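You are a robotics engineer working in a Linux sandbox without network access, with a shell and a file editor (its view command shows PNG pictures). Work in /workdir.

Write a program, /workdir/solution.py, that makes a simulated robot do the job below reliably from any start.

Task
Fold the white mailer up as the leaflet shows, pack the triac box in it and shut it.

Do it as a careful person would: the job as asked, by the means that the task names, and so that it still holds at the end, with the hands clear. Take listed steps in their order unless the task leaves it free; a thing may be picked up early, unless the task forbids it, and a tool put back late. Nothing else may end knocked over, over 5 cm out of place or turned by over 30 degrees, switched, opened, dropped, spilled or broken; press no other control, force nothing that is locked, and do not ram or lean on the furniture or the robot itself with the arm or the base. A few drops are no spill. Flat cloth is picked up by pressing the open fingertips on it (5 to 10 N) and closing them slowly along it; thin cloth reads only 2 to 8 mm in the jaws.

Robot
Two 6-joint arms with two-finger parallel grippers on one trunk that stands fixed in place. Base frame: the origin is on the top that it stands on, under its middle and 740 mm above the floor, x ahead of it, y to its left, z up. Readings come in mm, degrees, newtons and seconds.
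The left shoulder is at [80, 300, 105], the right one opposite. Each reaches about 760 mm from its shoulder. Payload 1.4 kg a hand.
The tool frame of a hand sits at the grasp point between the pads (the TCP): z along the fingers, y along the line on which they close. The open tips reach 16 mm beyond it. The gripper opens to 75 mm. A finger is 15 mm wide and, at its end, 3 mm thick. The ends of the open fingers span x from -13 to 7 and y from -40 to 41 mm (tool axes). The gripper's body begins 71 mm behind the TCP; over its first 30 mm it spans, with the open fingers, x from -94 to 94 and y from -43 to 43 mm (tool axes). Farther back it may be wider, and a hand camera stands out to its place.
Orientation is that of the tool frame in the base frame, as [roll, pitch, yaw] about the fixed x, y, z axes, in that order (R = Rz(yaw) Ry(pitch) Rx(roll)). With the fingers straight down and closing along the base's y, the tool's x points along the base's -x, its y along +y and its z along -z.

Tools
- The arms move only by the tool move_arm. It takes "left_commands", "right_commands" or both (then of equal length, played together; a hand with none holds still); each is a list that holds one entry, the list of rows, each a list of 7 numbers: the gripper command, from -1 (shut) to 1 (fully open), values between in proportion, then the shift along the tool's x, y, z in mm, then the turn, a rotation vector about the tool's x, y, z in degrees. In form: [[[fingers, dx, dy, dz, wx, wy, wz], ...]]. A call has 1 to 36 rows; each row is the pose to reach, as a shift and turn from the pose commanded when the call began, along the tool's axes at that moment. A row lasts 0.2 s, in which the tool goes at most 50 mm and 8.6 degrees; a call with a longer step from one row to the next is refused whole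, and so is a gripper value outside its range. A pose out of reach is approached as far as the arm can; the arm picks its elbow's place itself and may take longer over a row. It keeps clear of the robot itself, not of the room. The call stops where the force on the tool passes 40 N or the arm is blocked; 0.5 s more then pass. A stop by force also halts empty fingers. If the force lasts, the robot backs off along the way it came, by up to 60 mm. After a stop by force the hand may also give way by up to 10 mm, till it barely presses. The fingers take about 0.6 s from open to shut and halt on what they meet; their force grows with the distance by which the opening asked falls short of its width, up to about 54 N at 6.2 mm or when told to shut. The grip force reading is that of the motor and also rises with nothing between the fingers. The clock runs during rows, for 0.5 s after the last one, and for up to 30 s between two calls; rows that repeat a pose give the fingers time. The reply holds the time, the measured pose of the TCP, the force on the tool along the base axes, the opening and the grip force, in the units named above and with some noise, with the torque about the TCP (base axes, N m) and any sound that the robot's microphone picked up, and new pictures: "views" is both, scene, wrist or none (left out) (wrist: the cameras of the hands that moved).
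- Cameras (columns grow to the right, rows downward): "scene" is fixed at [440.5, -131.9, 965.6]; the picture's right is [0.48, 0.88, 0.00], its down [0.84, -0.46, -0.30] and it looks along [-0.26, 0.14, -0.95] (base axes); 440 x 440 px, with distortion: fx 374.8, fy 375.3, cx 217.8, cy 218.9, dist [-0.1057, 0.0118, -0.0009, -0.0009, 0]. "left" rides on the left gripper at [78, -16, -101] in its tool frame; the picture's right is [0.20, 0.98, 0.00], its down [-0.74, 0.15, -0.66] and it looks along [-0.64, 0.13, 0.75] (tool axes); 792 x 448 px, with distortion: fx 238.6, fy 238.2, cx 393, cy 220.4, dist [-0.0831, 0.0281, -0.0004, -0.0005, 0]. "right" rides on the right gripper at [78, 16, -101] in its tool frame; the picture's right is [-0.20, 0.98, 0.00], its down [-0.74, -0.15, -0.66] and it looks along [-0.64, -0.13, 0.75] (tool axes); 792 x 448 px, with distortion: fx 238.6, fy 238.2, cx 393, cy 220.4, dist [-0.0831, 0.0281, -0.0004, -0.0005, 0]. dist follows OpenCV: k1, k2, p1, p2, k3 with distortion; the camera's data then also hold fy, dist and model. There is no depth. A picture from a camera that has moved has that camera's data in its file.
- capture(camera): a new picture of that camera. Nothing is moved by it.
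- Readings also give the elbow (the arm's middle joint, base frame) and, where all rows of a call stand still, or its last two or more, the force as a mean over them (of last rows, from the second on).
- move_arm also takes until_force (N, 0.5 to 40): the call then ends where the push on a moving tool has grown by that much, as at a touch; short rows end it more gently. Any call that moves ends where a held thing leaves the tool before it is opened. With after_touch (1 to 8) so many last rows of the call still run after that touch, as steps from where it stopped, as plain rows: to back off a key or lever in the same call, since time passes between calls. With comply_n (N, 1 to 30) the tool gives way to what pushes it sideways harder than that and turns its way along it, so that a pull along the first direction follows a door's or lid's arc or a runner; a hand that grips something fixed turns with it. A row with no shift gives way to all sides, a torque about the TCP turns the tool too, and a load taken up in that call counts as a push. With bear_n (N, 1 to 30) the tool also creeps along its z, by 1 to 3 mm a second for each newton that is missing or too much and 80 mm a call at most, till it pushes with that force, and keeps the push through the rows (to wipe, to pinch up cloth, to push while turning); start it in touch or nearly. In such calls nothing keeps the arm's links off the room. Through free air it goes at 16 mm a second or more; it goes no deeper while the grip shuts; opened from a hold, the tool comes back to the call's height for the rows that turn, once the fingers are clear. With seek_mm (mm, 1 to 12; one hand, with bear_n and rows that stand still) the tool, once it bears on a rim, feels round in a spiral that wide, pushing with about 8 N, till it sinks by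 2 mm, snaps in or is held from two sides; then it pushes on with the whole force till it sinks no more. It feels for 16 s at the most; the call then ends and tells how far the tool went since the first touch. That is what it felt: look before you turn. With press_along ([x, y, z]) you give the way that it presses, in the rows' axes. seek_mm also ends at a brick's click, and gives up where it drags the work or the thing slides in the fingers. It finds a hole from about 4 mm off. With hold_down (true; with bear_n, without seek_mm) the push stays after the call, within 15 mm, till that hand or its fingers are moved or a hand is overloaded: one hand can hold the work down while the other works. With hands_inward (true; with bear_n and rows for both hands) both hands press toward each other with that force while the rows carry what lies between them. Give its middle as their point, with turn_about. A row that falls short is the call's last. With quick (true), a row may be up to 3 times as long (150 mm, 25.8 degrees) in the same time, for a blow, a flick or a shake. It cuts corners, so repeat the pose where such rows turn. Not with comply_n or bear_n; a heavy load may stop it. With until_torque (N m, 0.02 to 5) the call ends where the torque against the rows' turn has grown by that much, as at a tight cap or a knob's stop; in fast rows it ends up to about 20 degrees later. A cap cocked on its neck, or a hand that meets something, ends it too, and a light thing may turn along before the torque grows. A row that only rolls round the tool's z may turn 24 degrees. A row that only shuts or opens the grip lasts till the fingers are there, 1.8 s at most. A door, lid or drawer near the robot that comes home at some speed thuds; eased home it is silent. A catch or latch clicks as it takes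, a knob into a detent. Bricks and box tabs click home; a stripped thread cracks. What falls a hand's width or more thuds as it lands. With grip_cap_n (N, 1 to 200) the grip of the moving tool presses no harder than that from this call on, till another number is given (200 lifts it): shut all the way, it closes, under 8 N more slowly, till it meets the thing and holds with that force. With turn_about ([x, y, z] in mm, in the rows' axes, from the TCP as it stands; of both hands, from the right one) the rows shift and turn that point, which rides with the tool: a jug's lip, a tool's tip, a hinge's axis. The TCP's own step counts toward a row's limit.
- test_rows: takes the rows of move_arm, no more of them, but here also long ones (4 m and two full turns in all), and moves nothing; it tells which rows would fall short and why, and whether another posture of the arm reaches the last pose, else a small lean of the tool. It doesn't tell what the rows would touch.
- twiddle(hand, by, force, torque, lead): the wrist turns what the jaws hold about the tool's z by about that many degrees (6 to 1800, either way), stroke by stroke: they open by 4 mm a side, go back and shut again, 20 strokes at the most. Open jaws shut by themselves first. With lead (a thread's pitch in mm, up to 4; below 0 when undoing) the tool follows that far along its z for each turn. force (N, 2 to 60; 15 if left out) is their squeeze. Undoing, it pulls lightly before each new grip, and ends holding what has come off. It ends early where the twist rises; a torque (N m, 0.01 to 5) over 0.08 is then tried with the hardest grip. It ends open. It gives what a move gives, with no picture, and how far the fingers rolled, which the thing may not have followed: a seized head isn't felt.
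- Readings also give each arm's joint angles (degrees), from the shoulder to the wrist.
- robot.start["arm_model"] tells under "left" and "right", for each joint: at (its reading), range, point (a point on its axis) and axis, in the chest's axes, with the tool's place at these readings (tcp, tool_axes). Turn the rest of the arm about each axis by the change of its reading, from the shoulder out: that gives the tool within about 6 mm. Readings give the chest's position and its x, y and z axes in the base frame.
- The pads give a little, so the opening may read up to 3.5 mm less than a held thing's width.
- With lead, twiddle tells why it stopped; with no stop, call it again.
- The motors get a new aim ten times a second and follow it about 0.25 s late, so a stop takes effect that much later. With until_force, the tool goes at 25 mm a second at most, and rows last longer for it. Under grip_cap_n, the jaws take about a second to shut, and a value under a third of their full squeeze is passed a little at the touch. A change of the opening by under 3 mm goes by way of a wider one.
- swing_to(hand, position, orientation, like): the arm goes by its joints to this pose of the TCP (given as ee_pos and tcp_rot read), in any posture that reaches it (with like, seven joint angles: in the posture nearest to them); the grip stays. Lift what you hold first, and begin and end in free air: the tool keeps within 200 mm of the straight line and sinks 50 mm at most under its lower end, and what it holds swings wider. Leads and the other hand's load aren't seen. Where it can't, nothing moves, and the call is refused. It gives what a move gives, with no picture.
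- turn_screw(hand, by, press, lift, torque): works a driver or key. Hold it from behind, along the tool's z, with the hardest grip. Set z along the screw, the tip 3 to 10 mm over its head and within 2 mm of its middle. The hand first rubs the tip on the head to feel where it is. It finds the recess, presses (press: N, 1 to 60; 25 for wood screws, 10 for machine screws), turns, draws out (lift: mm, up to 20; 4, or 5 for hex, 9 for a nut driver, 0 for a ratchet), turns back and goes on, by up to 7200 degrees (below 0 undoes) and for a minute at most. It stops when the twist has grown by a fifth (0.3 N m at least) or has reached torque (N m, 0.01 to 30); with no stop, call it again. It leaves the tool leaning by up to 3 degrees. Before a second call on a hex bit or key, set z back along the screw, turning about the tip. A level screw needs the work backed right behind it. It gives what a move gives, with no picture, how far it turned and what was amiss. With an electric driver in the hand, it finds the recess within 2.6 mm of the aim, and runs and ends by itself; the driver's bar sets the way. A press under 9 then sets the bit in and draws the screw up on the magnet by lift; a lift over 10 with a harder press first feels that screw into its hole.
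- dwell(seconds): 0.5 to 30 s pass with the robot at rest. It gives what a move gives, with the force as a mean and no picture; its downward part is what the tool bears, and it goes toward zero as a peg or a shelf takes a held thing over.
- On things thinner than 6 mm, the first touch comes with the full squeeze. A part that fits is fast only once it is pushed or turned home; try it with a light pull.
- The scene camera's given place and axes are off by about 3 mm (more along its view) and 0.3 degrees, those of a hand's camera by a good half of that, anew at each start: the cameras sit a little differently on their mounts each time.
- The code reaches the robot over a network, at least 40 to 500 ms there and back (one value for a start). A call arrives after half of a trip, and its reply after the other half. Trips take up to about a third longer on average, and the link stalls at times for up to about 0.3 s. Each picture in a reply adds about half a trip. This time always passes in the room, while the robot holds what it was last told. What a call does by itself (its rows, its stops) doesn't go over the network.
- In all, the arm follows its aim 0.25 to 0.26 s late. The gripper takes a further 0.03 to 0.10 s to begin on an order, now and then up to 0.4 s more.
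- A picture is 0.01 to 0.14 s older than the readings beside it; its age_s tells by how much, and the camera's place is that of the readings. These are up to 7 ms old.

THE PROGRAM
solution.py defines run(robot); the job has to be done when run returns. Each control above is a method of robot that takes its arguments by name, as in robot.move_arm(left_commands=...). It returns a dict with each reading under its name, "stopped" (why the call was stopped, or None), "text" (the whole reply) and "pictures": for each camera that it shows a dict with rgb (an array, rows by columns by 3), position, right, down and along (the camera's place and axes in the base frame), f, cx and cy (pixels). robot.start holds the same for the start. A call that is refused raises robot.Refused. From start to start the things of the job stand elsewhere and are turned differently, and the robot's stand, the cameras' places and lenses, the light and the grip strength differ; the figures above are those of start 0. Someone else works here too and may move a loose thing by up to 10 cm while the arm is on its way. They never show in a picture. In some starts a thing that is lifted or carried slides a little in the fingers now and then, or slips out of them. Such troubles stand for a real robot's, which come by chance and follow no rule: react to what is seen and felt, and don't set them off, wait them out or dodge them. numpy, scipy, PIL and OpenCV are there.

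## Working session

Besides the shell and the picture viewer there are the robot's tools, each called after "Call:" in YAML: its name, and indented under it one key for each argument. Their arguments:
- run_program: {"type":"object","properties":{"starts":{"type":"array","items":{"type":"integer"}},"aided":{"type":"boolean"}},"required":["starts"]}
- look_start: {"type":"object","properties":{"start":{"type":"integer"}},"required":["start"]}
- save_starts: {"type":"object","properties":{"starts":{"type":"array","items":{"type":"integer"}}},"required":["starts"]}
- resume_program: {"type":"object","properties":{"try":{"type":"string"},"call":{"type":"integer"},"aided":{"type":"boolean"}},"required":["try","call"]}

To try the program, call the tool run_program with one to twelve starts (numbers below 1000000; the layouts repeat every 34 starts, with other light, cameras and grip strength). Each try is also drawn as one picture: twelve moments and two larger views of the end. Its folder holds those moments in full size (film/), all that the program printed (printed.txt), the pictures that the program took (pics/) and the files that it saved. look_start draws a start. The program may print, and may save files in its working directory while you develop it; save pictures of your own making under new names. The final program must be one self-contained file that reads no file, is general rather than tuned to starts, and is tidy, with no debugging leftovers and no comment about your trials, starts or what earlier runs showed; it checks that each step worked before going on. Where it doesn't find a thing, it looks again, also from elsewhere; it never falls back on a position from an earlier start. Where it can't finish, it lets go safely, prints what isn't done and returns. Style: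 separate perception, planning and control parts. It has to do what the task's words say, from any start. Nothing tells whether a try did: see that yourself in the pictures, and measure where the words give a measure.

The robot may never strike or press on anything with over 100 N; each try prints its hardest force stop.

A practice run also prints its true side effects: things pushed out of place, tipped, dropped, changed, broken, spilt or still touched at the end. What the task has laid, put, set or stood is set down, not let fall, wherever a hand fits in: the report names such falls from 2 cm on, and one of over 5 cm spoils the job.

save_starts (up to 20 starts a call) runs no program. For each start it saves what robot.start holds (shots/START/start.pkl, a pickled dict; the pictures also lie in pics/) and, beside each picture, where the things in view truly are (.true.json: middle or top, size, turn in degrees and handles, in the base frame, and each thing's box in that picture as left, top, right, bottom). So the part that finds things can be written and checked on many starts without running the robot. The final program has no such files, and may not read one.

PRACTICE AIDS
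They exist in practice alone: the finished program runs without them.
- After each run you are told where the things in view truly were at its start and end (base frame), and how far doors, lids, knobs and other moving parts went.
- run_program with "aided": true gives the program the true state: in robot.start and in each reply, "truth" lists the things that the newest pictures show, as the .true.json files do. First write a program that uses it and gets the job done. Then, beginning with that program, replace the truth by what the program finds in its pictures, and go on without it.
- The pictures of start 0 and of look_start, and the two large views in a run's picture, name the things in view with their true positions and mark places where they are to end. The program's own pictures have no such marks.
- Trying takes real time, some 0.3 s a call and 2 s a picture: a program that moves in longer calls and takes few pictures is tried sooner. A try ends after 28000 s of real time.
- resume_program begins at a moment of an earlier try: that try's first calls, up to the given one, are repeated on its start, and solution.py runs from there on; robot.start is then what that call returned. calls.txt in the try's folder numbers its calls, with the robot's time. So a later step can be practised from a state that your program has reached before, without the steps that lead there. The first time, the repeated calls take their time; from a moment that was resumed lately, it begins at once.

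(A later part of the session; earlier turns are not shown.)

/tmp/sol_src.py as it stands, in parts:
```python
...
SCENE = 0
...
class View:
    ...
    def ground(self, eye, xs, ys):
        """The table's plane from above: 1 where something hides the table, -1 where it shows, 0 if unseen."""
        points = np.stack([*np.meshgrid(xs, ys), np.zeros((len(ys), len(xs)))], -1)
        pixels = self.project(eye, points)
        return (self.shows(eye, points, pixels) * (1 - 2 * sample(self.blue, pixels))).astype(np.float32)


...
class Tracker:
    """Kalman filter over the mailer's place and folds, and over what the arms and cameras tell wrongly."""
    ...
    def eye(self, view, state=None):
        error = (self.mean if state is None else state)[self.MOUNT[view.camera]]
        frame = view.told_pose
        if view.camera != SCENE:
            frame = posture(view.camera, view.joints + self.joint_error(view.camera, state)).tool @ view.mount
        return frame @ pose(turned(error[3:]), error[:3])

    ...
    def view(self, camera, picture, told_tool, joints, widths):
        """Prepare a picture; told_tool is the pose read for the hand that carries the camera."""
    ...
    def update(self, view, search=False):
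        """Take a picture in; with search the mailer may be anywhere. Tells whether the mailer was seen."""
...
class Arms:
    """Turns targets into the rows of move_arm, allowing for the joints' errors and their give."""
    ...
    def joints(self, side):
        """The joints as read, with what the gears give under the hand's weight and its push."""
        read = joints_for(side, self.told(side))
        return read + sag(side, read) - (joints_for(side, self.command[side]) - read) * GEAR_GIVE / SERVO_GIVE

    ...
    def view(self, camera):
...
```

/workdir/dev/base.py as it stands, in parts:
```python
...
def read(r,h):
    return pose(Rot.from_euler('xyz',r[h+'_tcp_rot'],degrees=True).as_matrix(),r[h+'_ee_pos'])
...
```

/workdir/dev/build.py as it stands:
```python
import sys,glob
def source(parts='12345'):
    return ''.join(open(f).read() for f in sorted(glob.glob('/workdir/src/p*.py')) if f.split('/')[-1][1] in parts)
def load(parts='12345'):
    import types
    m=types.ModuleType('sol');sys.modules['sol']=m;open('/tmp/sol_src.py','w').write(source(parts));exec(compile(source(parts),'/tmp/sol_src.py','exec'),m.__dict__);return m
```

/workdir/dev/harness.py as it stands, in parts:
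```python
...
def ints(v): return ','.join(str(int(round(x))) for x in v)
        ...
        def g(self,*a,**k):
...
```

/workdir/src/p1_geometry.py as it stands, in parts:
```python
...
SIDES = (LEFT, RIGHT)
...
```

```bash
cd /workdir && ./o 50 start37 2,11 | sed -n '/^2#/,/^3#/p;/^11#/,$p' | cut -c1-170 | head -70; grep "#322" -A0 runs/050_start9/out.txt; ./o 50 start9 9 | sed -n '/^9#/,/^Setb/p' | cut -c1-150
```

```text
2#37 
  !#39 left hand out of reach, : row 1 (row 1: the arm would meet the other arm; short by 11.0 mm and 3.0 degrees)
Setback at 'slide the mailer to the table's edge': it found no way there; nothing moved
 let_#42 L -70,-25,95 e2,-1,0 F-6,2,-2 w74
 #50 R ok 219/95/0 d2 e-2,-5,-1
 #53 L ok 228/92/1 d2 e-2,-5,-1
 #57 L ok 188/92/0 d4 e-3,-5,-1
 drag#58 L -86,0,0 e0,0,-2 F3,0,3 w75 @230,-220,88 t0
 drag#60 L -262,-23,-3 e8,-2,-4 F2,0,1 w75 @347,31,179 t0
 drag#61 L -270,-20,35 e0,1,-5 F1,0,0 w75 @346,34,178 t0
 #63 L ok 271/97/0 d16 e8,-8,0
3#64  F2 L1 lw2 lbe-16 rbe-16 B89
11#333 
 #335 R ok 109/82/0 d2 e3,-6,-1
 #337 L ok 116/74/0 d1 e3,-5,-1 lbe-14
 stea#338 L 25,-9,43 e0,-1,1 F-2,0,2 w0
 stea#339 L 34,-13,34 e9,-5,1 F0,-1,22 w0
 #342 R ok 104/83/0 d3 e3,-6,-1 lbe-14
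 bend#343 R 106,76,85 e1,3,-1 F1,0,1 w50 rw2
 bend#344 R 103,35,85 e-1,-5,-2 F1,3,0 w49 B92 rw29
 bend#345 R 93,25,84 e-2,-3,-3 F2,1,0 w49 rw62
 bend#346 R 81,25,87 e-1,-5,-2 F2,-1,-1 w50 rw89
 bend#347 R 66,38,89 e-1,3,-1 F3,-3,-2 w50 B86 L-4 rw128
 bend#348 R 59,48,90 e0,2,1 F2,-1,0 w26 B83 rw147
 bend#349 R 54,49,86 e1,-7,-1 F3,-1,1 w5 L7 rw172
 bend#351 R 78,30,89 e-3,-4,-1 F1,-1,0 w50 L-3 rw91
 bend#352 R 142,32,98 e0,-2,-2 F-1,1,-1 w50 L-1 rw81
 unst#353 L 140,-19,119 e0,1,-1 F-1,1,1 w0
 #355 R ok 104/88/0 d3 e2,-7,-2 lbe-14 rw+17?
 #357 R ok 110/72/0 d2 e2,-8,-1 lbe-14 rw+17?
 #359 R ok 153/80/2 d2 e1,-8,-1 lbe-14
Setback at 'bend the right wing': the right wing stands at 82 degrees
 let_#362 L 162,-16,164 e0,2,-1 F-1,-1,-1 w14
 let_#366 R 60,-94,143 e-1,-1,-2 F0,-1,-1 w14
 #369 L ok 199/80/2 d3 e4,-7,-1 lbe-9
 #372 R ok 120/72/0 d2 e3,-8,-1 lbe-9
 #375 R ok 124/72/0 d1 e3,-8,-1 lbe-9
 #377 L ok 106/71/0 d1 e3,-7,-1 lbe-9
 stea#378 L 24,-9,47 e-1,-1,5 F0,1,2 w0
 stea#379 L 35,-13,33 e10,-5,0 F1,-3,22 w0
 #381 R ok 119/83/0 d2 e3,-8,-1 lbe-9 rbe-5
 bend#382 R 106,76,85 e2,1,0 F-1,1,0 w49
 bend#383 R 97,20,83 e-6,-21,-4 F0,0,0 w49
 bend#384 R 88,11,91 e-7,-18,4 F0,0,0 w49
 bend#385 R 73,26,97 e-9,-6,7 F1,-1,-1 w50
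 bend#386 R 62,32,100 e-5,-6,9 F2,-3,0 w50 L-9 rw100
 bend#387 R 58,42,97 e0,-6,7 F5,-3,4 w41 L-1 rw98 @249,55,-86 t0
 bend#388 R 52,46,93 e-1,-13,6 F2,-2,3 w38 L4 rw106
 bend#390 R 80,38,92 e-1,2,1 F-1,1,0 w49 rw89
 bend#391 R 143,36,95 e1,-1,-6 F-1,0,0 w49 L-1
 unst#392 L 139,-17,116 e-1,3,-4 F-1,-2,-2 w0
 #394 R ok 105/77/0 d11 e-1,-10,-2 lbe-9 rbe-5 rw+9?
 #396 R ok 113/62/0 d3 e0,-10,-2 lbe-9 rbe-5 rw-14
 #398 R ok 202/62/0 d3 e0,-10,-1 lbe-9 rbe-5 rw-13
 #400 R ok 159/74/1 d1 e0,-10,-1 lbe-9 rbe-7 rw-13
 #403 R ok 137/79/3 d4 e0,-10,-1 lbe-9 rw-12
Setback at 'bend the right wing': the right wing stands at 77 degrees
 let_#406 L 160,-8,159 e-1,0,-2 F-1,-2,-1 w14
 let_#410 R 68,156,275 e0,1,-3 F0,0,0 w14
Not done: bend the right wing
end #411 07:33 err 13,-2,3,-29,4,29 -2,6,-8,14,32,-53
  !#322 stopped in row 16 (left hand): the arm was blocked; the commanded pose is now the measured one
9#314 
 move#315 L 41,-48,26 e1,0,0 F0,0,1 w2
 rele#317 L 47,-49,72 e2,-1,-4 F1,-1,-1 w19
 #319 L ok 89/75/0 d4 e-4,3,-1 lbe-8 rbe-5
  !#322 stopped in row 16 (left hand): the arm was blocked; the commanded pose is now the measured one
Setback at 'pack the triac box': stopped in row 16 (left hand): the arm was blocked; the commanded pose is now the measured one
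```

```bash
cd /workdir && python - <<'EOF'
import re
def show(run,ns):
    t=open('/workdir/runs/%s/replies.txt'%run).read()
    for n in ns:
        m=re.search(r'^#%d .*?(?=^#\d+ |\Z)'%n,t,re.S|re.M)[0]
        print(' | '.join(l for l in m.split('\n') if re.match(r'#|left_(ee|tcp|force|joint|elbow|torq)|stopp|left hand|heard|the',l)))
show('050_start9',[320,321,322,323,324,325]);show('050_start13',[170,172,173])
EOF
./o 50 start9 - 11,12 | sed -n '/^11#/,/^Setb/p' | cut -c1-120 | tail -22; ./o 50 - - 13 | awk '/^==/{print} /^13#/{f=1} f&&/ #/{print} /^(end|Setb)/{f=0}' | cut -c1-100 | grep -v "^end" | awk '/^==/{print;n=0;next}{a[n++]=$0; if(n>4)print}'
```

```text
#320 9 move_arm clock: 808.3 | left_ee_pos: [341.7, 284.9, 146.7] | left_tcp_rot: [-178.8, 10.2, 178.7] | left_force: [0.4, -0.3, -0.1] | left_torque: [0.0, 0.0, -0.01] | left_joint angles: [2.3, 2.5, 0.0, 96.2, 71.1, 89.0, 1.0] | left_elbow: [93.0, 300.7, 368.8]
#321 9 move_arm clock: 811.4 | left_ee_pos: [341.8, 285.0, 146.8] | left_tcp_rot: [-178.8, 10.2, 178.7] | left_force: [-0.7, 0.0, -1.1] | left_torque: [-0.01, -0.03, 0.01] | left_joint angles: [2.3, 2.5, 0.0, 96.2, 71.1, 89.0, 1.0] | left_elbow: [93.0, 300.7, 368.8]
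#322 9 move_arm clock: 815.5 | left_ee_pos: [100.6, 506.5, 108.9] | left_tcp_rot: [-179.1, 1.5, -87.8] | left_force: [0.1, -0.7, 0.6] | left_torque: [0.02, -0.02, -0.05] | left_joint angles: [-81.6, -5.4, 0.0, 113.2, 70.6, 89.4, 10.7] | left_elbow: [57.9, 295.4, 367.0] | the left forearm leant on something, up to 21 N | stopped in row 16 (left hand): the arm was blocked; the commanded pose is now the measured one
#323 9 move_arm clock: 816.3 | left_ee_pos: [100.5, 506.7, 108.8] | left_tcp_rot: [-179.1, 1.5, -87.7] | left_force: [-0.3, 0.3, -0.5] | left_torque: [0.01, 0.03, 0.0] | left_joint angles: [-81.6, -5.4, 0.0, 113.2, 70.6, 89.4, 10.7] | left_elbow: [57.9, 295.4, 367.0]
#324 9 move_arm clock: 817.7 | left_ee_pos: [100.5, 506.7, 108.8] | left_tcp_rot: [-179.1, 1.5, -87.7] | left_force: [-0.8, 0.8, 0.0] | left_torque: [0.0, -0.01, -0.02] | left_joint angles: [-81.6, -5.4, 0.0, 113.2, 70.6, 89.4, 10.7] | left_elbow: [57.9, 295.4, 367.0]
#325 9 move_arm clock: 819.0 | left_ee_pos: [100.8, 506.0, 156.9] | left_tcp_rot: [-179.0, 1.6, -87.3] | left_force: [0.7, -2.9, -1.0] | left_torque: [0.03, -0.02, 0.01] | left_joint angles: [-81.6, -5.3, 0.0, 102.2, 81.4, 89.4, 11.0] | left_elbow: [57.9, 295.4, 367.0]
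#170 5 move_arm clock: 504.5 | left_ee_pos: [219.2, 153.5, 212.3] | left_tcp_rot: [143.3, 22.4, 122.2] | left_force: [-0.5, -0.6, 0.3] | left_torque: [-0.02, 0.02, 0.03] | left_joint angles: [70.0, -17.0, 0.0, 105.4, 78.4, 130.5, 14.8] | left_elbow: [41.9, 351.9, 359.0]
#172 5 move_arm clock: 507.2 | left_ee_pos: [247.9, 143.7, 166.0] | left_tcp_rot: [158.4, 28.4, 109.1] | left_force: [0.4, 0.3, 0.1] | left_torque: [0.0, -0.01, 0.0] | left_joint angles: [50.5, -27.7, 0.0, 121.0, 53.2, 101.0, -18.2] | left_elbow: [-6.5, 379.1, 339.3] | the left forearm leant on something, up to 22 N | stopped in row 6 (left hand): the arm was blocked; the commanded pose is now the measured one
#173 5 move_arm clock: 508.2 | left_ee_pos: [247.9, 143.7, 166.0] | left_tcp_rot: [158.4, 28.4, 109.1] | left_force: [0.0, 0.5, 0.4] | left_torque: [-0.03, 0.03, 0.03] | left_joint angles: [50.5, -27.8, 0.0, 121.0, 53.2, 101.0, -18.2] | left_elbow: [-6.5, 379.1, 339.3]
11#378 
 #380 R ok 100/70/0 d0 e0,1,0 lbe-11 rbe-10
 #384 L ok 111/75/0 d2 e0,1,0 lbe-11 rbe-10
 #389 R ok 81/64/0 d5 e-1,2,0 lbe-11
 #402 R ok 83/70/0 d3 e-2,2,0 lbe-11 rbe-10
 #404 R NO 123/51/10 e-2,2,0 lbe-11 rbe-10
 #404 R? NO 115/49/10 e-2,2,0 lbe-11 rbe-10
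 #406 R ok 106/55/7 d2 e-2,2,0 lbe-11 rbe-9
 #408 R NO 103/49/10 e-2,2,0 lbe-11 rbe-9
 #408 R? NO 102/49/10 e-2,2,0 lbe-11 rbe-9
 #410 R NO 143/65/16 e-2,2,0 B+8 lbe-11 rbe-9
 #410 R? NO 144/66/15 e-2,2,0 B+8 lbe-11 rbe-9
12#410 
 #414 R ok 79/72/0 d1 e-2,2,0 lbe-11 rbe-9
 #416 L ok 78/58/0 d1 e-1,2,0 lbe-10 rbe-9
 #421 R NO 38/40/20 e-1,2,0 B+8 lbe-10
 #421 R? NO 0/0/0 e-1,2,0 B+8 lbe-10
Setback at 'bend the tuck flap': the flap is not in the hand
== 050_start13
 #466 R ok 83/78/3 d1 e-5,-4,-2 L-6 rbe-16 rw-6
== 050_start22
 #478 R ok 89/95/0 d7 e1,1,1 L-5
== 050_start27
 #431 R ok 80/70/0 d8 e-11,2,-1 L-6 lt-6 li+7 rbe-7
== 050_start33
 #415 R ok 88/82/0 d2 e-5,0,-1 L-6 lbe-15 rbe-7
== 050_start37
== 050_start4
 #414 R ok 72/82/0 d1 e-4,-1,-2
 #416 R ok 153/81/1 d2 e-5,-1,-2 L-7
== 050_start6
 #421 R ok 84/78/2 d1 e-6,0,-1 lbe-14 lt-12 li+13 rbe-15
== 050_start9
 #496 R ok 66/63/0 d4 e-3,4,-1 lbe-14 rbe-13
```

```bash
cd /workdir && python - <<'EOF'
import re,glob
for f in sorted(glob.glob('/workdir/runs/0[45]*/replies.txt')):
    t=open(f).read()
    for m in re.findall(r'^#\d+ .*?(?=^#\d+ |\Z)',t,re.S|re.M):
        if 'leant' in m or 'touch' in m or 'struck' in m:
            h='left' if 'left forearm' in m or 'the left' in m else 'right'
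            print(f.split('/')[-2],' | '.join(l.replace(h+'_','') for l in m.split('\n') if re.match(r'#|%s_(joint|elbow)|the'%h,l))[:210])
EOF
cat runs/0[45]*/replies.txt | sed 's/[-0-9.]\+/N/g' | grep -v "^left_\|^right_\|^#\|^chest" | sort | uniq -c | sort -rn | cut -c1-200 | head -30
```

```text
045_start4 #176 4 move_arm clock: 508.5 | joint angles: [-22.0, -5.1, 0.0, 107.8, 87.1, 38.6, 40.3] | elbow: [56.6, 301.1, 366.8] | the left forearm leant on something, up to 18 N
045_start4 #177 4 move_arm clock: 513.1 | joint angles: [-0.5, 1.8, 0.0, 97.4, 72.1, 87.7, 1.9] | elbow: [88.3, 297.5, 370.1] | the left forearm leant on something, up to 15 N
046_start4 #122 4 move_arm clock: 337.9 | joint angles: [-20.4, 20.4, 0.0, 124.2, 61.2, 32.8, -24.9] | elbow: [167.1, 340.9, 355.4] | the left forearm leant on something, up to 23 N
046_start4 #123 4 move_arm clock: 339.1 | joint angles: [-19.8, 19.9, 0.0, 123.0, 64.3, 39.3, -22.1] | elbow: [164.4, 337.3, 350.1] | the left forearm leant on something, up to 22 N
048_start12 #155 5 move_arm clock: 417.1 | joint angles: [48.6, -28.0, 0.0, 149.2, 12.2, 78.8, -49.6] | elbow: [-9.3, 377.6, 339.5] | the left forearm leant on something, up to 11 N
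048_start12 #156 5 move_arm clock: 420.0 | joint angles: [43.6, -13.3, 0.0, 115.0, 62.0, 70.9, -45.2] | elbow: [31.7, 327.6, 360.6] | the left forearm leant on something, up to 11 N
048_start12 #196 6 move_arm clock: 497.2 | joint angles: [69.1, 11.1, 0.0, 115.3, 51.3, 125.7, 63.2] | elbow: [83.4, 235.1, 364.3] | the left forearm leant on something, up to 12 N
048_start12 #197 6 move_arm clock: 500.1 | joint angles: [65.4, -3.5, 0.0, 132.5, 29.5, 119.2, 57.4] | elbow: [63.4, 296.4, 370.4] | the left forearm leant on something, up to 7 N
048_start12 #221 7 move_arm clock: 546.0 | joint angles: [43.7, -28.5, 0.0, 140.3, 40.9, 61.8, -40.0] | elbow: [-17.2, 370.2, 336.1] | the left forearm leant on something, up to 11 N
048_start12 #222 7 move_arm clock: 547.8 | joint angles: [43.7, -28.4, 0.0, 140.3, 40.8, 61.8, -39.9] | elbow: [-17.2, 370.2, 336.1] | the left forearm leant on something, up to 6 N
048_start12 #224 7 move_arm clock: 549.5 | joint angles: [44.2, -28.5, 0.0, 140.0, 40.3, 62.2, -38.3] | elbow: [-17.0, 376.3, 337.6] | the left forearm leant on something, up to 12 N
048_start12 #226 7 move_arm clock: 551.9 | joint angles: [45.5, -25.0, 0.0, 148.8, 27.0, 62.1, -38.4] | elbow: [-4.9, 364.4, 346.1] | the left forearm leant on something, up to 12 N
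048_start12 #278 8 move_arm clock: 675.6 | joint angles: [72.3, 11.9, 0.0, 114.1, 51.9, 126.5, 68.6] | elbow: [82.1, -228.8, 365.0] | the right forearm leant on something, up to 10 N
048_start12 #279 8 move_arm clock: 678.5 | joint angles: [69.0, -3.1, 0.0, 131.3, 30.4, 120.6, 63.3] | elbow: [61.9, -293.9, 370.5] | the right forearm leant on something, up to 4 N
048_start12 #291 9 move_arm clock: 702.2 | joint angles: [44.3, -28.3, 0.0, 139.9, 40.9, 61.8, -39.4] | elbow: [-16.2, 374.3, 337.7] | the left forearm leant on something, up to 12 N
048_start12 #292 9 move_arm clock: 704.5 | joint angles: [25.0, -25.2, 0.0, 122.3, 73.8, 66.0, -63.4] | elbow: [-23.3, 339.0, 345.3] | the left forearm leant on something, up to 10 N
048_start12 #388 12 move_arm clock: 904.3 | joint angles: [58.2, -27.1, 0.0, 150.6, 19.1, 90.3, -40.9] | elbow: [5.4, 386.4, 340.9] | the left forearm leant on something, up to 20 N
048_start17 #201 6 move_arm clock: 538.2 | joint angles: [68.3, 13.0, 0.0, 112.9, 49.1, 126.5, 62.7] | elbow: [88.9, 223.7, 361.4] | the left forearm leant on something, up to 6 N
048_start17 #291 8 move_arm clock: 751.4 | joint angles: [72.2, 12.3, 0.0, 112.9, 46.4, 128.3, 67.0] | elbow: [85.1, -226.1, 361.6] | the right forearm leant on something, up to 5 N
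048_start4 #309 10 move_arm clock: 770.9 | joint angles: [65.2, -27.8, 0.0, 137.5, 27.9, 105.1, -17.3] | elbow: [18.3, 395.2, 336.1] | the left forearm leant on something, up to 18 N
048_start4 #312 10 move_arm clock: 774.8 | joint angles: [65.5, -27.7, 0.0, 136.1, 35.2, 106.7, -15.5] | elbow: [14.3, 394.5, 338.0] | the left forearm leant on something, up to 45 N
048_start4 #322 10 move_arm clock: 798.6 | joint angles: [68.6, -21.4, 0.0, 126.4, 43.3, 60.4, -74.5] | elbow: [28.8, 371.5, 351.4] | the left forearm leant on something, up to 5 N
048_start4 #333 10 move_arm clock: 825.3 | joint angles: [64.5, -28.6, 0.0, 158.6, -13.7, 97.7, 4.5] | elbow: [9.8, 395.1, 336.4] | the left upper arm leant on something, up to 18 N
048_start4 #335 10 move_arm clock: 827.3 | joint angles: [69.3, -17.8, 0.0, 152.9, -18.6, 101.9, 6.5] | elbow: [39.0, 358.2, 355.5] | the left upper arm leant on something, up to 17 N
048_start4 #344 10 move_arm clock: 845.6 | joint angles: [62.6, -28.5, 0.0, 154.4, -10.0, 75.5, -5.5] | elbow: [10.4, 391.2, 337.2] | the left forearm leant on something, up to 14 N
048_start4 #347 10 move_arm clock: 849.3 | joint angles: [62.4, -28.6, 0.0, 154.6, -4.7, 75.1, -5.9] | elbow: [10.4, 391.2, 337.2] | the left forearm leant on something, up to 46 N
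048_start4 #348 10 move_arm clock: 850.2 | joint angles: [62.4, -28.4, 0.0, 154.6, -5.0, 74.8, -5.9] | elbow: [10.4, 391.2, 337.2] | the left forearm leant on something, up to 8 N
048_start4 #354 10 move_arm clock: 863.4 | joint angles: [62.4, -28.5, 0.0, 154.6, -5.1, 74.8, -5.9] | elbow: [10.4, 391.2, 337.2] | the left forearm leant on something, up to 11 N
048_start6 #194 6 move_arm clock: 503.0 | joint angles: [69.0, 11.2, 0.0, 115.1, 46.2, 124.9, 62.7] | elbow: [85.0, 233.8, 364.8] | the left forearm leant on something, up to 6 N
048_start6 #278 8 move_arm clock: 695.9 | joint angles: [70.4, 12.0, 0.0, 114.2, 48.6, 127.2, 65.4] | elbow: [84.7, -230.0, 365.0] | the right forearm leant on something, up to 7 N
048_start9 #304 8 move_arm clock: 774.3 | joint angles: [73.9, 11.4, 0.0, 113.4, 52.9, 129.3, 70.2] | elbow: [77.4, -230.1, 361.4] | the right forearm leant on something, up to 14 N
048_start9 #305 8 move_arm clock: 776.7 | joint angles: [70.8, -3.7, 0.0, 131.1, 30.7, 124.1, 64.4] | elbow: [61.6, -295.6, 365.8] | the right forearm leant on something, up to 5 N
050_start13 #172 5 move_arm clock: 507.2 | joint angles: [50.5, -27.7, 0.0, 121.0, 53.2, 101.0, -18.2] | elbow: [-6.5, 379.1, 339.3] | the left forearm leant on something, up to 22 N
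050_start13 #175 5 move_arm clock: 511.5 | joint angles: [50.9, -27.7, 0.0, 113.4, 65.1, 102.5, -15.7] | elbow: [-5.3, 381.3, 336.7] | the left forearm leant on something, up to 40 N
050_start13 #176 5 move_arm clock: 514.6 | joint angles: [1.8, 1.6, 0.0, 96.5, 71.3, 91.8, 1.0] | elbow: [88.5, 297.7, 370.5] | the left forearm leant on something, up to 39 N
050_start13 #238 6 move_arm clock: 662.5 | joint angles: [68.8, 11.9, 0.0, 114.1, 49.4, 128.5, 63.6] | elbow: [87.6, 228.8, 364.3] | the left forearm leant on something, up to 7 N
050_start13 #328 8 move_arm clock: 881.7 | joint angles: [72.5, 12.3, 0.0, 113.0, 48.0, 128.9, 65.0] | elbow: [81.8, -228.0, 362.6] | the right forearm leant on something, up to 4 N
050_start22 #193 5 move_arm clock: 521.7 | joint angles: [61.6, -26.5, 0.0, 122.3, 55.5, 106.5, -1.2] | elbow: [14.1, 385.3, 340.6] | the left forearm leant on something, up to 12 N
050_start22 #196 5 move_arm clock: 525.6 | joint angles: [63.5, -26.1, 0.0, 116.5, 65.0, 108.4, 2.5] | elbow: [19.9, 384.1, 343.1] | the left forearm leant on something, up to 39 N
050_start22 #260 6 move_arm clock: 659.5 | joint angles: [70.4, 11.0, 0.0, 115.3, 50.1, 126.4, 63.0] | elbow: [83.5, 232.7, 364.2] | the left forearm leant on something, up to 10 N
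050_start22 #343 8 move_arm clock: 849.1 | joint angles: [70.5, 12.7, 0.0, 113.0, 52.4, 129.5, 64.3] | elbow: [83.7, -227.2, 362.5] | the right forearm leant on something, up to 5 N
050_start27 #201 6 move_arm clock: 531.8 | joint angles: [69.3, 12.1, 0.0, 113.7, 46.7, 126.0, 64.9] | elbow: [90.2, 228.8, 365.0] | the left forearm leant on something, up to 9 N
050_start27 #285 8 move_arm clock: 733.5 | joint angles: [70.9, 12.8, 0.0, 112.5, 48.6, 128.6, 65.0] | elbow: [89.2, -227.5, 360.6] | the right forearm leant on something, up to 6 N
050_start33 #276 8 move_arm clock: 741.2 | joint angles: [71.1, 12.1, 0.0, 112.9, 48.8, 129.2, 65.5] | elbow: [87.1, -228.9, 361.1] | the right forearm leant on something, up to 7 N
050_start4 #192 6 move_arm clock: 505.4 | joint angles: [69.2, 11.9, 0.0, 114.0, 52.1, 125.2, 67.8] | elbow: [85.2, 229.7, 360.1] | the left forearm leant on something, up to 7 N
050_start4 #193 6 move_arm clock: 507.9 | joint angles: [66.1, -3.3, 0.0, 131.8, 29.9, 119.2, 62.6] | elbow: [61.6, 293.4, 369.3] | the left forearm leant on something, up to 4 N
050_start4 #218 7 move_arm clock: 554.8 | joint angles: [44.8, -29.7, 0.0, 139.8, 39.5, 61.8, -34.8] | elbow: [-17.0, 376.7, 333.6] | the left forearm leant on something, up to 13 N
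050_start4 #220 7 move_arm clock: 557.3 | joint angles: [45.2, -26.5, 0.0, 149.6, 26.1, 61.6, -35.2] | elbow: [-9.9, 369.4, 341.3] | the left forearm leant on something, up to 9 N
050_start4 #287 9 move_arm clock: 718.0 | joint angles: [44.4, -29.7, 0.0, 140.4, 40.0, 61.2, -36.0] | elbow: [-16.6, 381.1, 333.0] | the left forearm leant on something, up to 10 N
050_start4 #288 9 move_arm clock: 720.3 | joint angles: [25.1, -27.1, 0.0, 123.0, 73.6, 65.3, -60.1] | elbow: [-31.6, 341.2, 338.3] | the left forearm leant on something, up to 10 N
050_start6 #195 6 move_arm clock: 503.4 | joint angles: [68.9, 11.5, 0.0, 114.8, 45.8, 125.3, 62.0] | elbow: [82.0, 232.3, 365.6] | the left forearm leant on something, up to 4 N
050_start6 #278 8 move_arm clock: 692.3 | joint angles: [70.5, 12.4, 0.0, 113.9, 48.8, 127.2, 65.5] | elbow: [85.7, -227.0, 361.8] | the right forearm leant on something, up to 7 N
050_start9 #322 9 move_arm clock: 815.5 | joint angles: [-81.6, -5.4, 0.0, 113.2, 70.6, 89.4, 10.7] | elbow: [57.9, 295.4, 367.0] | the left forearm leant on something, up to 21 N
   2770 left joints allow a turn about the tool's z of: [N, N]
   2454 right joints allow a turn about the tool's z of: [N, N]
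    688 stops so far: N
    510 hardest press of base, trunk or arm so far: N N
     40 the left forearm leant on something, up to N N
     27 heard: click
     26 left hand out of reach, approached as far as the arm can: row N (row N: the arm would meet the other arm; short by N mm and N degrees)
     12 stops so far: N, the hardest at N N
     11 the right forearm leant on something, up to N N
      6 stopped in row N (left hand): the arm was blocked (forearm on something outside); the commanded pose is now the measured one
      6 right hand out of reach, approached as far as the arm can: row N (row N: joint N at its end (N is at the shoulder); short by N mm and N degrees)
      4 stopped in row N (left hand): the arm was blocked; the commanded pose is now the measured one
      3 left hand out of reach, approached as far as the arm can: row N (row N: joint N at its end (N is at the shoulder); short by N mm and N degrees)
      2 the left upper arm leant on something, up to N N
      2 stopped in row N (right hand): the held thing left the tool; the commanded pose is now the measured one
      2 right hand out of reach, approached as far as the arm can: row N (row N: the arm would meet the robot's body; short by N mm and N degrees)
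      2 heard: thud, thud
      1 stopped in row N (left hand): the force on the tool passed its limit at N N (the readings are from after the stop); the commanded pose is now the measured one
      1 heard: thud
```

View /workdir/runs/050_start9/film.png

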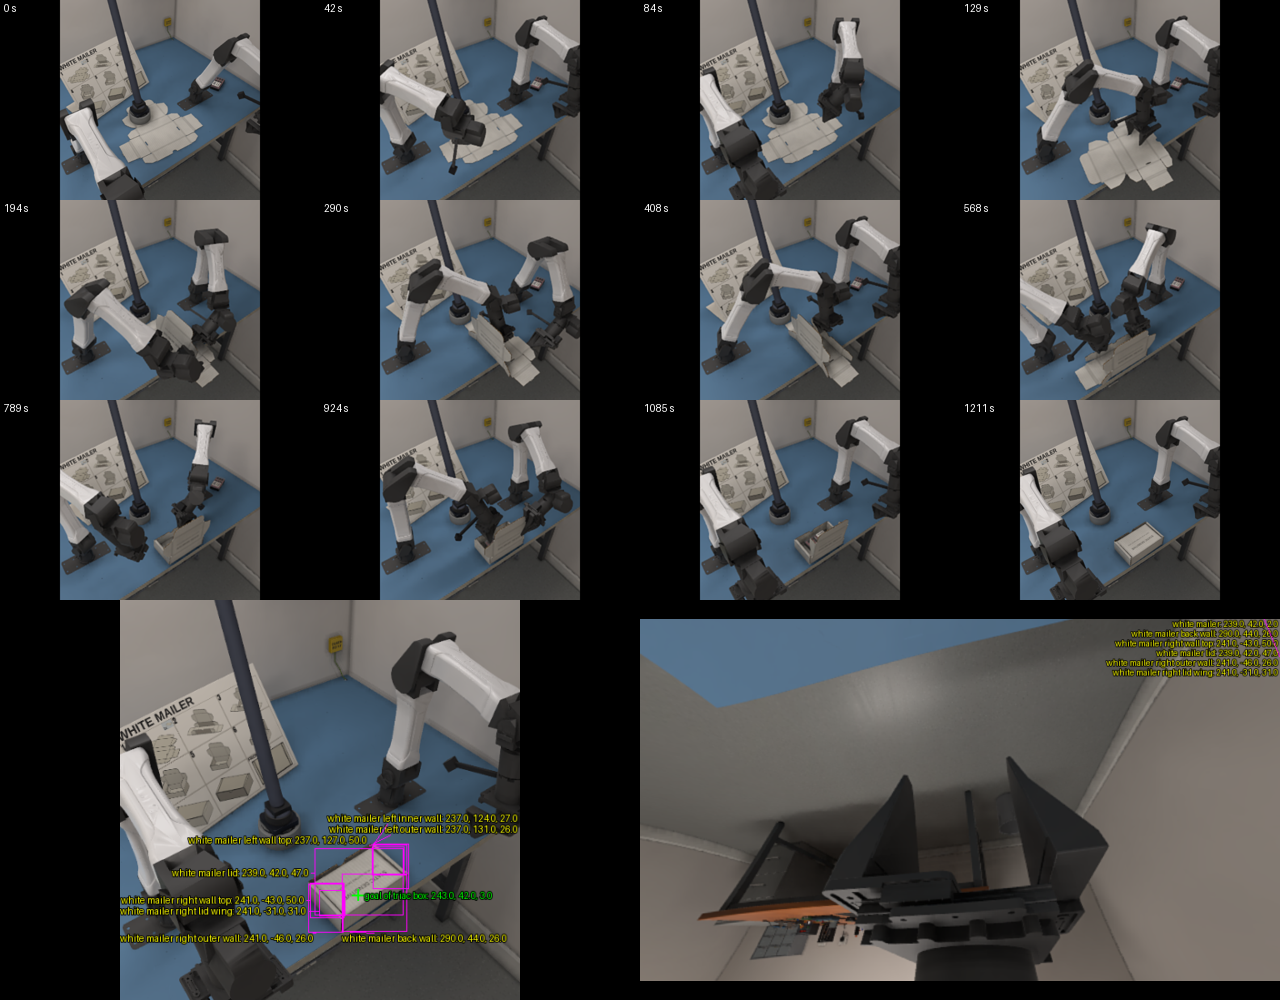

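```bash
cd /workdir && cat > dev/t_side.py <<'EOF'
import sys,pickle,json; sys.path.insert(0,'/workdir/dev')
from rp import *
imgs=[]
for n in range(34):
    st=pickle.load(open(f'/workdir/shots/{n}/start.pkl','rb'))
    class R: start=st
    tr=Tracker();a=Arms(R,tr);j={s:a.joints(s) for s in SIDES};w={s:75 for s in SIDES}
    v=tr.view(SCENE,st['pictures']['scene'],None,j,w);ys=np.arange(-900,900,3);xs=np.arange(-300,450,3);g=v.ground(tr.eye(v),xs,ys)
    blue=(g[:,(xs>-60)&(xs<280)]<-.5).sum(1)>8;unseen=(g[:,(xs>-60)&(xs<280)]!=0).sum(1)<8
    T={}
    for c in ('scene','left','right'): T.update({t['name']:t for t in json.load(open(f'/workdir/shots/{n}/pics/000_{c}.true.json'))['things']})
    b=T.get('triac box');print(n,ys[blue].max(),ys[~unseen].max(),ys[blue].min(),ys[~unseen].min(),b and ints([*b['centre'][:2],b['yaw']]),end=' | ')
EOF
python dev/t_side.py; grep -h "hardest press" runs/050_start*/replies.txt | sort | uniq -c | sort -k10 -n | tail -3; cat dev/geo.py | head -60
```

```text
0 486 897 -645 -645 95,148,-159 | 1 780 897 -270 -270 156,513,-122 | 2 687 843 -510 -900 199,411,50 | 3 441 897 -765 -900 169,102,-85 | 4 429 759 -669 -669 185,144,69 | 5 447 687 -756 -807 217,225,59 | 6 573 897 -405 -447 127,575,-125 | 7 489 897 -714 -825 195,229,8 | 8 696 897 -387 -390 205,367,-175 | 9 642 663 -435 -435 44,480,-67 | 10 669 897 -519 -900 151,426,-93 | 11 720 840 -480 -900 71,448,177 | 12 426 897 -774 -813 217,145,67 | 13 435 681 -771 -900 227,112,137 | 14 495 789 -708 -837 261,170,82 | 15 429 429 -618 -900 47,114,25 | 16 585 639 -489 -489 200,419,99 | 17 483 897 -711 -867 250,208,39 | 18 420 897 -768 -825 184,138,169 | 19 507 696 -705 -828 219,129,5 | 20 582 897 -615 -801 251,311,-96 | 21 528 888 -642 -645 184,211,126 | 22 438 897 -708 -708 294,259,34 | 23 108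 897 -696 -696 145,111,-137 | 24 789 843 -198 -201 127,531,-2 | 25 447 897 -759 -864 67,138,-176 | 26 435 897 -672 -675 71,124,27 | 27 477 897 -678 -678 200,189,-160 | 28 732 897 -384 -384 161,436,-159 | 29 579 897 -429 -432 200,400,149 | 30 429 897 -594 -594 189,181,1 | 31 480 483 -558 -558 190,-247,129 | 32 492 897 -510 -510 188,196,81 | 33 537 645 -507 -510 228,252,-118 |     231 hardest press of base, trunk or arm so far: 37 N
    241 hardest press of base, trunk or arm so far: 39 N
from base import *
from model import PANELS,panel_poses,inside
from scipy.spatial import ConvexHull,cKDTree
from functools import lru_cache
def box(x,y,z): return np.array([[a,b,c] for a in x for b in y for c in z],float)
def cyl(a,b,r,n=10):
    a=np.array(a,float);b=np.array(b,float);z=unit(b-a);x=unit(np.cross(z,[.3,.5,.8]));y=np.cross(z,x);t=np.arange(n)*2*np.pi/n
    c=r*(np.outer(np.cos(t),x)+np.outer(np.sin(t),y));return np.r_[a+c,b+c]
def surf(V,st=4):
    H=ConvexHull(V);out=[]
    for f in H.simplices:
        a,b,c=V[f];n=int(max(np.linalg.norm(b-a),np.linalg.norm(c-a),np.linalg.norm(c-b))/st)+1
        u,v=np.meshgrid(np.arange(n+1),np.arange(n+1));m=u+v<=n
        out.append(a+np.outer(u[m]/n,b-a)+np.outer(v[m]/n,c-a))
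    P=np.concatenate(out);return P[np.unique(np.round(P/st*1.3),axis=0,return_index=True)[1]]
SEC=[(0,-7,2.3),(21,-25,6),(41,-42,11.5),(52,-58,17),(61,-93,22),(70,-93,25)]
@lru_cache(None)
def hand_parts(h,w):
    P=[]
    for sg in (1,-1):
        for A,B in zip(SEC,SEC[1:]):
            P.append(('tip' if A[0]<20 else 'fing',np.concatenate([box([x,6.5],[sg*w/2,sg*(w/2+t)],[16-d]) for d,x,t in (A,B)])))
    P.append(('body',box([-94,10],[-43,43],[-51,-80])));P.append(('body',cyl([-44,0,-80],[-44,0,-195],33)))
    cy=16 if h=='right' else -16
    P.append(('cam',cyl([74,cy,-97],[98,cy*1.3,-125],20)));P.append(('cam',cyl([-15,0,-125],[90,cy,-122],7)))
    return P,[(n,surf(V,3 if n=='tip' else 6)) for n,V in P]
def tf(T,P): return P@T[:3,:3].T+T[:3,3]
def arm_parts(h,T):
    q=ik(h,T)
    if np.isnan(q).any(): return []
    P,A,_=chain(h);_,L=fk(h,q,True);J=[tf(L[i],P[i]) for i in range(6)]
    return [('arm',cyl(J[0]*[1,1,0],J[1],45)),('arm',cyl(J[1],J[2],38)),('arm',cyl(J[2],J[3],35)),('arm',cyl(J[3],J[4],33))]
POST=[cyl([0,0,0],[0,0,35],50),cyl([0,0,35],[0,0,75],35),cyl([0,0,75],[-170,0,700],20)]
def panel_dist(n,Tn,P):
    Q=tf(inv(Tn),P);poly=np.array(PANELS[n][3],float);dz=abs(Q[:,2]-1.5)-1.5
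    k=np.where(dz<40)[0]
    if not len(k): return 40
    Q=Q[k];dz=dz[k];a=poly;e=np.roll(poly,-1,0)-a;d=Q[:,None,:2]-a
    u=np.clip((d*e).sum(2)/(e*e).sum(1),0,1);dx=np.linalg.norm(d-u[...,None]*e,axis=2).min(1)*np.where(inside(poly,Q[:,:2]),-1,1)
    return np.where(dx>0,np.hypot(dx,np.maximum(dz,0)),dz).min()
def cloud(h,T,w): return [(n,tf(T,P)) for n,P in hand_parts(h,round(w))[1]]
def report(Ts,ws,M=None,ang=None,lim=8):
    out=[];C={}
    for h,T in Ts.items():
        q=ik(h,T);m=margin(h,T)
        if m<8: out.append('%s.lim%s'%(h[0],np.round(q)))
        c=cloud(h,T,ws[h]);C[h]=np.concatenate([P for n,P in c]+[surf(V,15) for n,V in arm_parts(h,T)])
        for kind in ('fing','body','cam'):
            P=np.concatenate([P for n,P in c if n==kind]);on=P[P[:,0]<352]
            if len(on) and on[:,2].min()<lim: out.append('%s.%s-table %d'%(h[0],kind,on[:,2].min()))
        cam=tf(T,np.array([85,0,-110.]));d=np.linalg.norm(cam-[70,300 if h=='left' else -300,np.clip(cam[2],0,130)])
        if d<110: out.append('%s.cam-shoulder %d'%(h[0],d))
        d=POSTT.query(C[h])[0].min()
        if d<20: out.append('%s-post %d'%(h[0],d))
        if M is not None:
            PP=panel_poses(ang)
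            for kind in ('tip','fing','body','cam'):
                P=np.concatenate([P for n,P in c if n==kind])
                s=' '.join('%s%+d'%(n,round(d)) for n in PANELS for d in [panel_dist(n,M@PP[n],P)] if d<(3 if kind=='tip' else lim) )
                if s: out.append('%s.%s[%s]'%(h[0],kind,s))
```

```bash
cd /workdir && python - <<'EOF'
import re
def show(run,ns,h):
    t=open('/workdir/runs/%s/replies.txt'%run).read()
    for n in ns:
        m=re.search(r'^#%d .*?(?=^#\d+ |\Z)'%n,t,re.S|re.M)[0]
        print(' | '.join(l.replace(h+'_','') for l in m.split('\n') if re.match(r'#|%s_(ee|force|joint|torq)|stopp|heard|the|hardest'%h,l))[:250])
show('050_start9',range(335,342),'left');show('048_start9',range(322,326),'left');show('050_start4',range(187,196),'left')
EOF
./o 50 start4 6 | grep roll | cut -c1-80; ls runs/050_start9/views | tr '\n' ' ' | tail -c 300
```

```text
#335 9 move_arm clock: 842.9 | ee_pos: [344.2, 284.9, 144.9] | force: [0.3, -0.1, 0.2] | torque: [-0.01, 0.02, 0.01] | joint angles: [2.2, 3.2, 0.0, 95.8, 71.0, 88.9, 1.4]
#336 9 move_arm clock: 843.9 | ee_pos: [344.2, 284.9, 144.9] | force: [1.5, -0.8, -0.2] | torque: [0.0, 0.01, 0.0] | joint angles: [2.2, 3.2, 0.0, 95.8, 71.0, 88.9, 1.4]
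#337 9 capture taken
#338 9 move_arm clock: 852.5 | ee_pos: [344.1, 284.9, 144.9] | force: [1.3, 0.0, 0.5] | torque: [-0.03, -0.01, 0.01] | joint angles: [2.2, 3.2, 0.0, 95.9, 71.0, 88.9, 1.4]
#339 9 move_arm clock: 853.5 | ee_pos: [344.1, 285.0, 144.9] | force: [0.5, -0.4, -0.2] | torque: [0.01, -0.01, 0.02] | joint angles: [2.2, 3.2, 0.0, 95.9, 71.0, 88.9, 1.4]
#340 9 move_arm clock: 854.8 | ee_pos: [343.1, 286.6, 145.7] | force: [0.7, 0.5, -0.1] | torque: [0.0, -0.02, 0.05] | joint angles: [2.0, 3.1, 0.0, 95.9, 71.2, 88.9, 0.7]
#341 9 move_arm clock: 856.1 | ee_pos: [343.1, 286.5, 145.7] | force: [0.5, -0.7, -0.3] | torque: [0.02, 0.03, -0.01] | joint angles: [2.0, 3.1, 0.0, 95.9, 71.2, 88.9, 0.7]
#322 9 move_arm clock: 817.9 | ee_pos: [340.3, 285.2, 148.0] | force: [-0.2, 0.4, -0.1] | torque: [-0.01, -0.01, -0.03] | joint angles: [2.3, 1.7, 0.0, 96.7, 70.9, 89.1, 1.3]
#323 9 move_arm clock: 822.5 | ee_pos: [43.8, 495.3, 99.9] | force: [0.9, -0.6, -0.1] | torque: [-0.02, 0.04, 0.01] | joint angles: [-98.3, -7.2, 0.0, 117.0, 70.0, 89.1, 12.7]
#324 9 capture taken
#325 9 move_arm clock: 825.0 | ee_pos: [41.0, 485.7, 26.8] | force: [-0.7, -1.1, 0.4] | torque: [0.0, 0.03, -0.01] | joint angles: [-99.8, -5.1, 0.0, 132.4, 52.3, 89.0, 13.1]
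#187 6 move_arm clock: 496.5 | ee_pos: [224.7, 35.9, 35.3] | force: [-0.7, -0.7, 3.0] | torque: [-0.05, 0.05, 0.01] | joint angles: [69.2, 10.3, 0.0, 115.5, 49.0, 124.3, 66.9]
#188 6 move_arm clock: 498.1 | ee_pos: [224.3, 36.2, 34.8] | force: [-0.7, 2.8, 2.7] | torque: [-0.48, 0.04, 0.0] | joint angles: [69.3, 9.8, 0.0, 116.3, 48.1, 124.4, 67.0]
#189 6 move_arm clock: 500.2 | ee_pos: [224.2, 40.5, 36.3] | force: [-1.2, -0.3, 5.0] | torque: [0.02, 0.01, 0.02] | joint angles: [66.6, -2.0, 0.0, 129.5, 32.9, 119.7, 64.7]
#190 6 move_arm clock: 501.7 | ee_pos: [224.3, 38.9, 37.0] | force: [-1.0, 0.8, 3.2] | torque: [-0.24, -0.03, 0.03] | joint angles: [67.4, 1.7, 0.0, 124.9, 38.4, 120.9, 65.4]
#191 6 move_arm clock: 503.6 | ee_pos: [226.1, 36.9, 32.8] | force: [0.5, -2.5, 1.8] | torque: [0.01, -0.02, 0.04] | joint angles: [69.0, 10.7, 0.0, 115.7, 48.5, 124.5, 66.7]
#192 6 move_arm clock: 505.4 | ee_pos: [224.7, 41.7, 34.3] | force: [-0.1, 5.4, 0.2] | torque: [-0.44, -0.04, 0.09] | joint angles: [69.2, 11.9, 0.0, 114.0, 52.1, 125.2, 67.8] | the left forearm leant on something, up to 7 N
#193 6 move_arm clock: 507.9 | ee_pos: [226.0, 42.4, 33.7] | force: [-1.3, -3.1, 4.2] | torque: [0.58, 0.25, 0.02] | joint angles: [66.1, -3.3, 0.0, 131.8, 29.9, 119.2, 62.6] | the left forearm leant on something, up to 4 N
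#194 6 move_arm clock: 509.5 | ee_pos: [225.1, 42.0, 32.9] | force: [1.0, 1.4, 0.7] | torque: [-0.01, -0.03, -0.02] | joint angles: [67.4, 2.6, 0.0, 125.0, 38.4, 121.5, 64.7]
#195 6 move_arm clock: 514.0 | ee_pos: [222.5, 44.3, 26.0] | force: [2.1, -0.4, 14.5] | torque: [0.0, -0.18, -0.03] | joint angles: [67.4, 3.4, 0.0, 125.6, 38.1, 121.1, 65.0] | heard: click
 roll#182 L 54,-9,72 e-1,-2,3 F1,0,3 w63 lt49
 roll#183 L 54,-10,51 e4,-3,-5 F0,0,1 w55 lt84 li11
 roll#184 L 54,-8,40 e3,-1,-2 F1,0,2 w47 lt96 li20
 roll#185 L 56,-6,32 e2,1,-1 F0,0,2 w38 lt98 li35
 roll#186 L 57,-7,29 e-3,0,3 F1,0,1 w30 li42
 roll#187 L 62,-4,26 e-3,3,4 F-1,-1,3 w26 li54
 roll#188 L 78,-5,27 e-4,2,6 F3,-1,3 w23 lt95 li62
 roll#189 L 82,-5,28 e-2,2,6 F0,-1,5 w15 lfe89 lo88 lt85 li80
 roll#190 L 80,-5,29 e-5,2,7 F1,-1,3 w15 lt81 li84
 roll#191 L 79,-3,25 e0,4,4 F-2,1,2 w25 lt89 li72
 roll#192 L 84,-4,26 e2,3,5 F5,0,0 w12 lo90 lt70 li110
 roll#193 L 84,-3,25 e0,4,3 F-3,-1,4 w11 lt62 li114
 roll#194 L 83,-4,24 e-1,3,2 F1,1,1 w9 lt70 li110
 roll#195 L 82,-2,22 e-2,5,4 F0,2,14 w9 lt81 li99
 roll#196 L 84,-4,19 e-1,3,1 F0,0,0 w9
 roll#198 L 128,-19,101 e-2,1,1 F-2,0,0 w26
png 307.png 309.png 311.png 314.png 319.png 333.png 337.png 343.png 354.png 356.png 361.png 374.png 376.png 378.png 380.png 384.png 389.png 402.png 404.png 406.png 408.png 410.png 414.png 416.png 421.png 434.png 438.png 442.png 444.png 449.png 458.png 461.png 463.png 465.png 468.png 474.png 496.png 
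```

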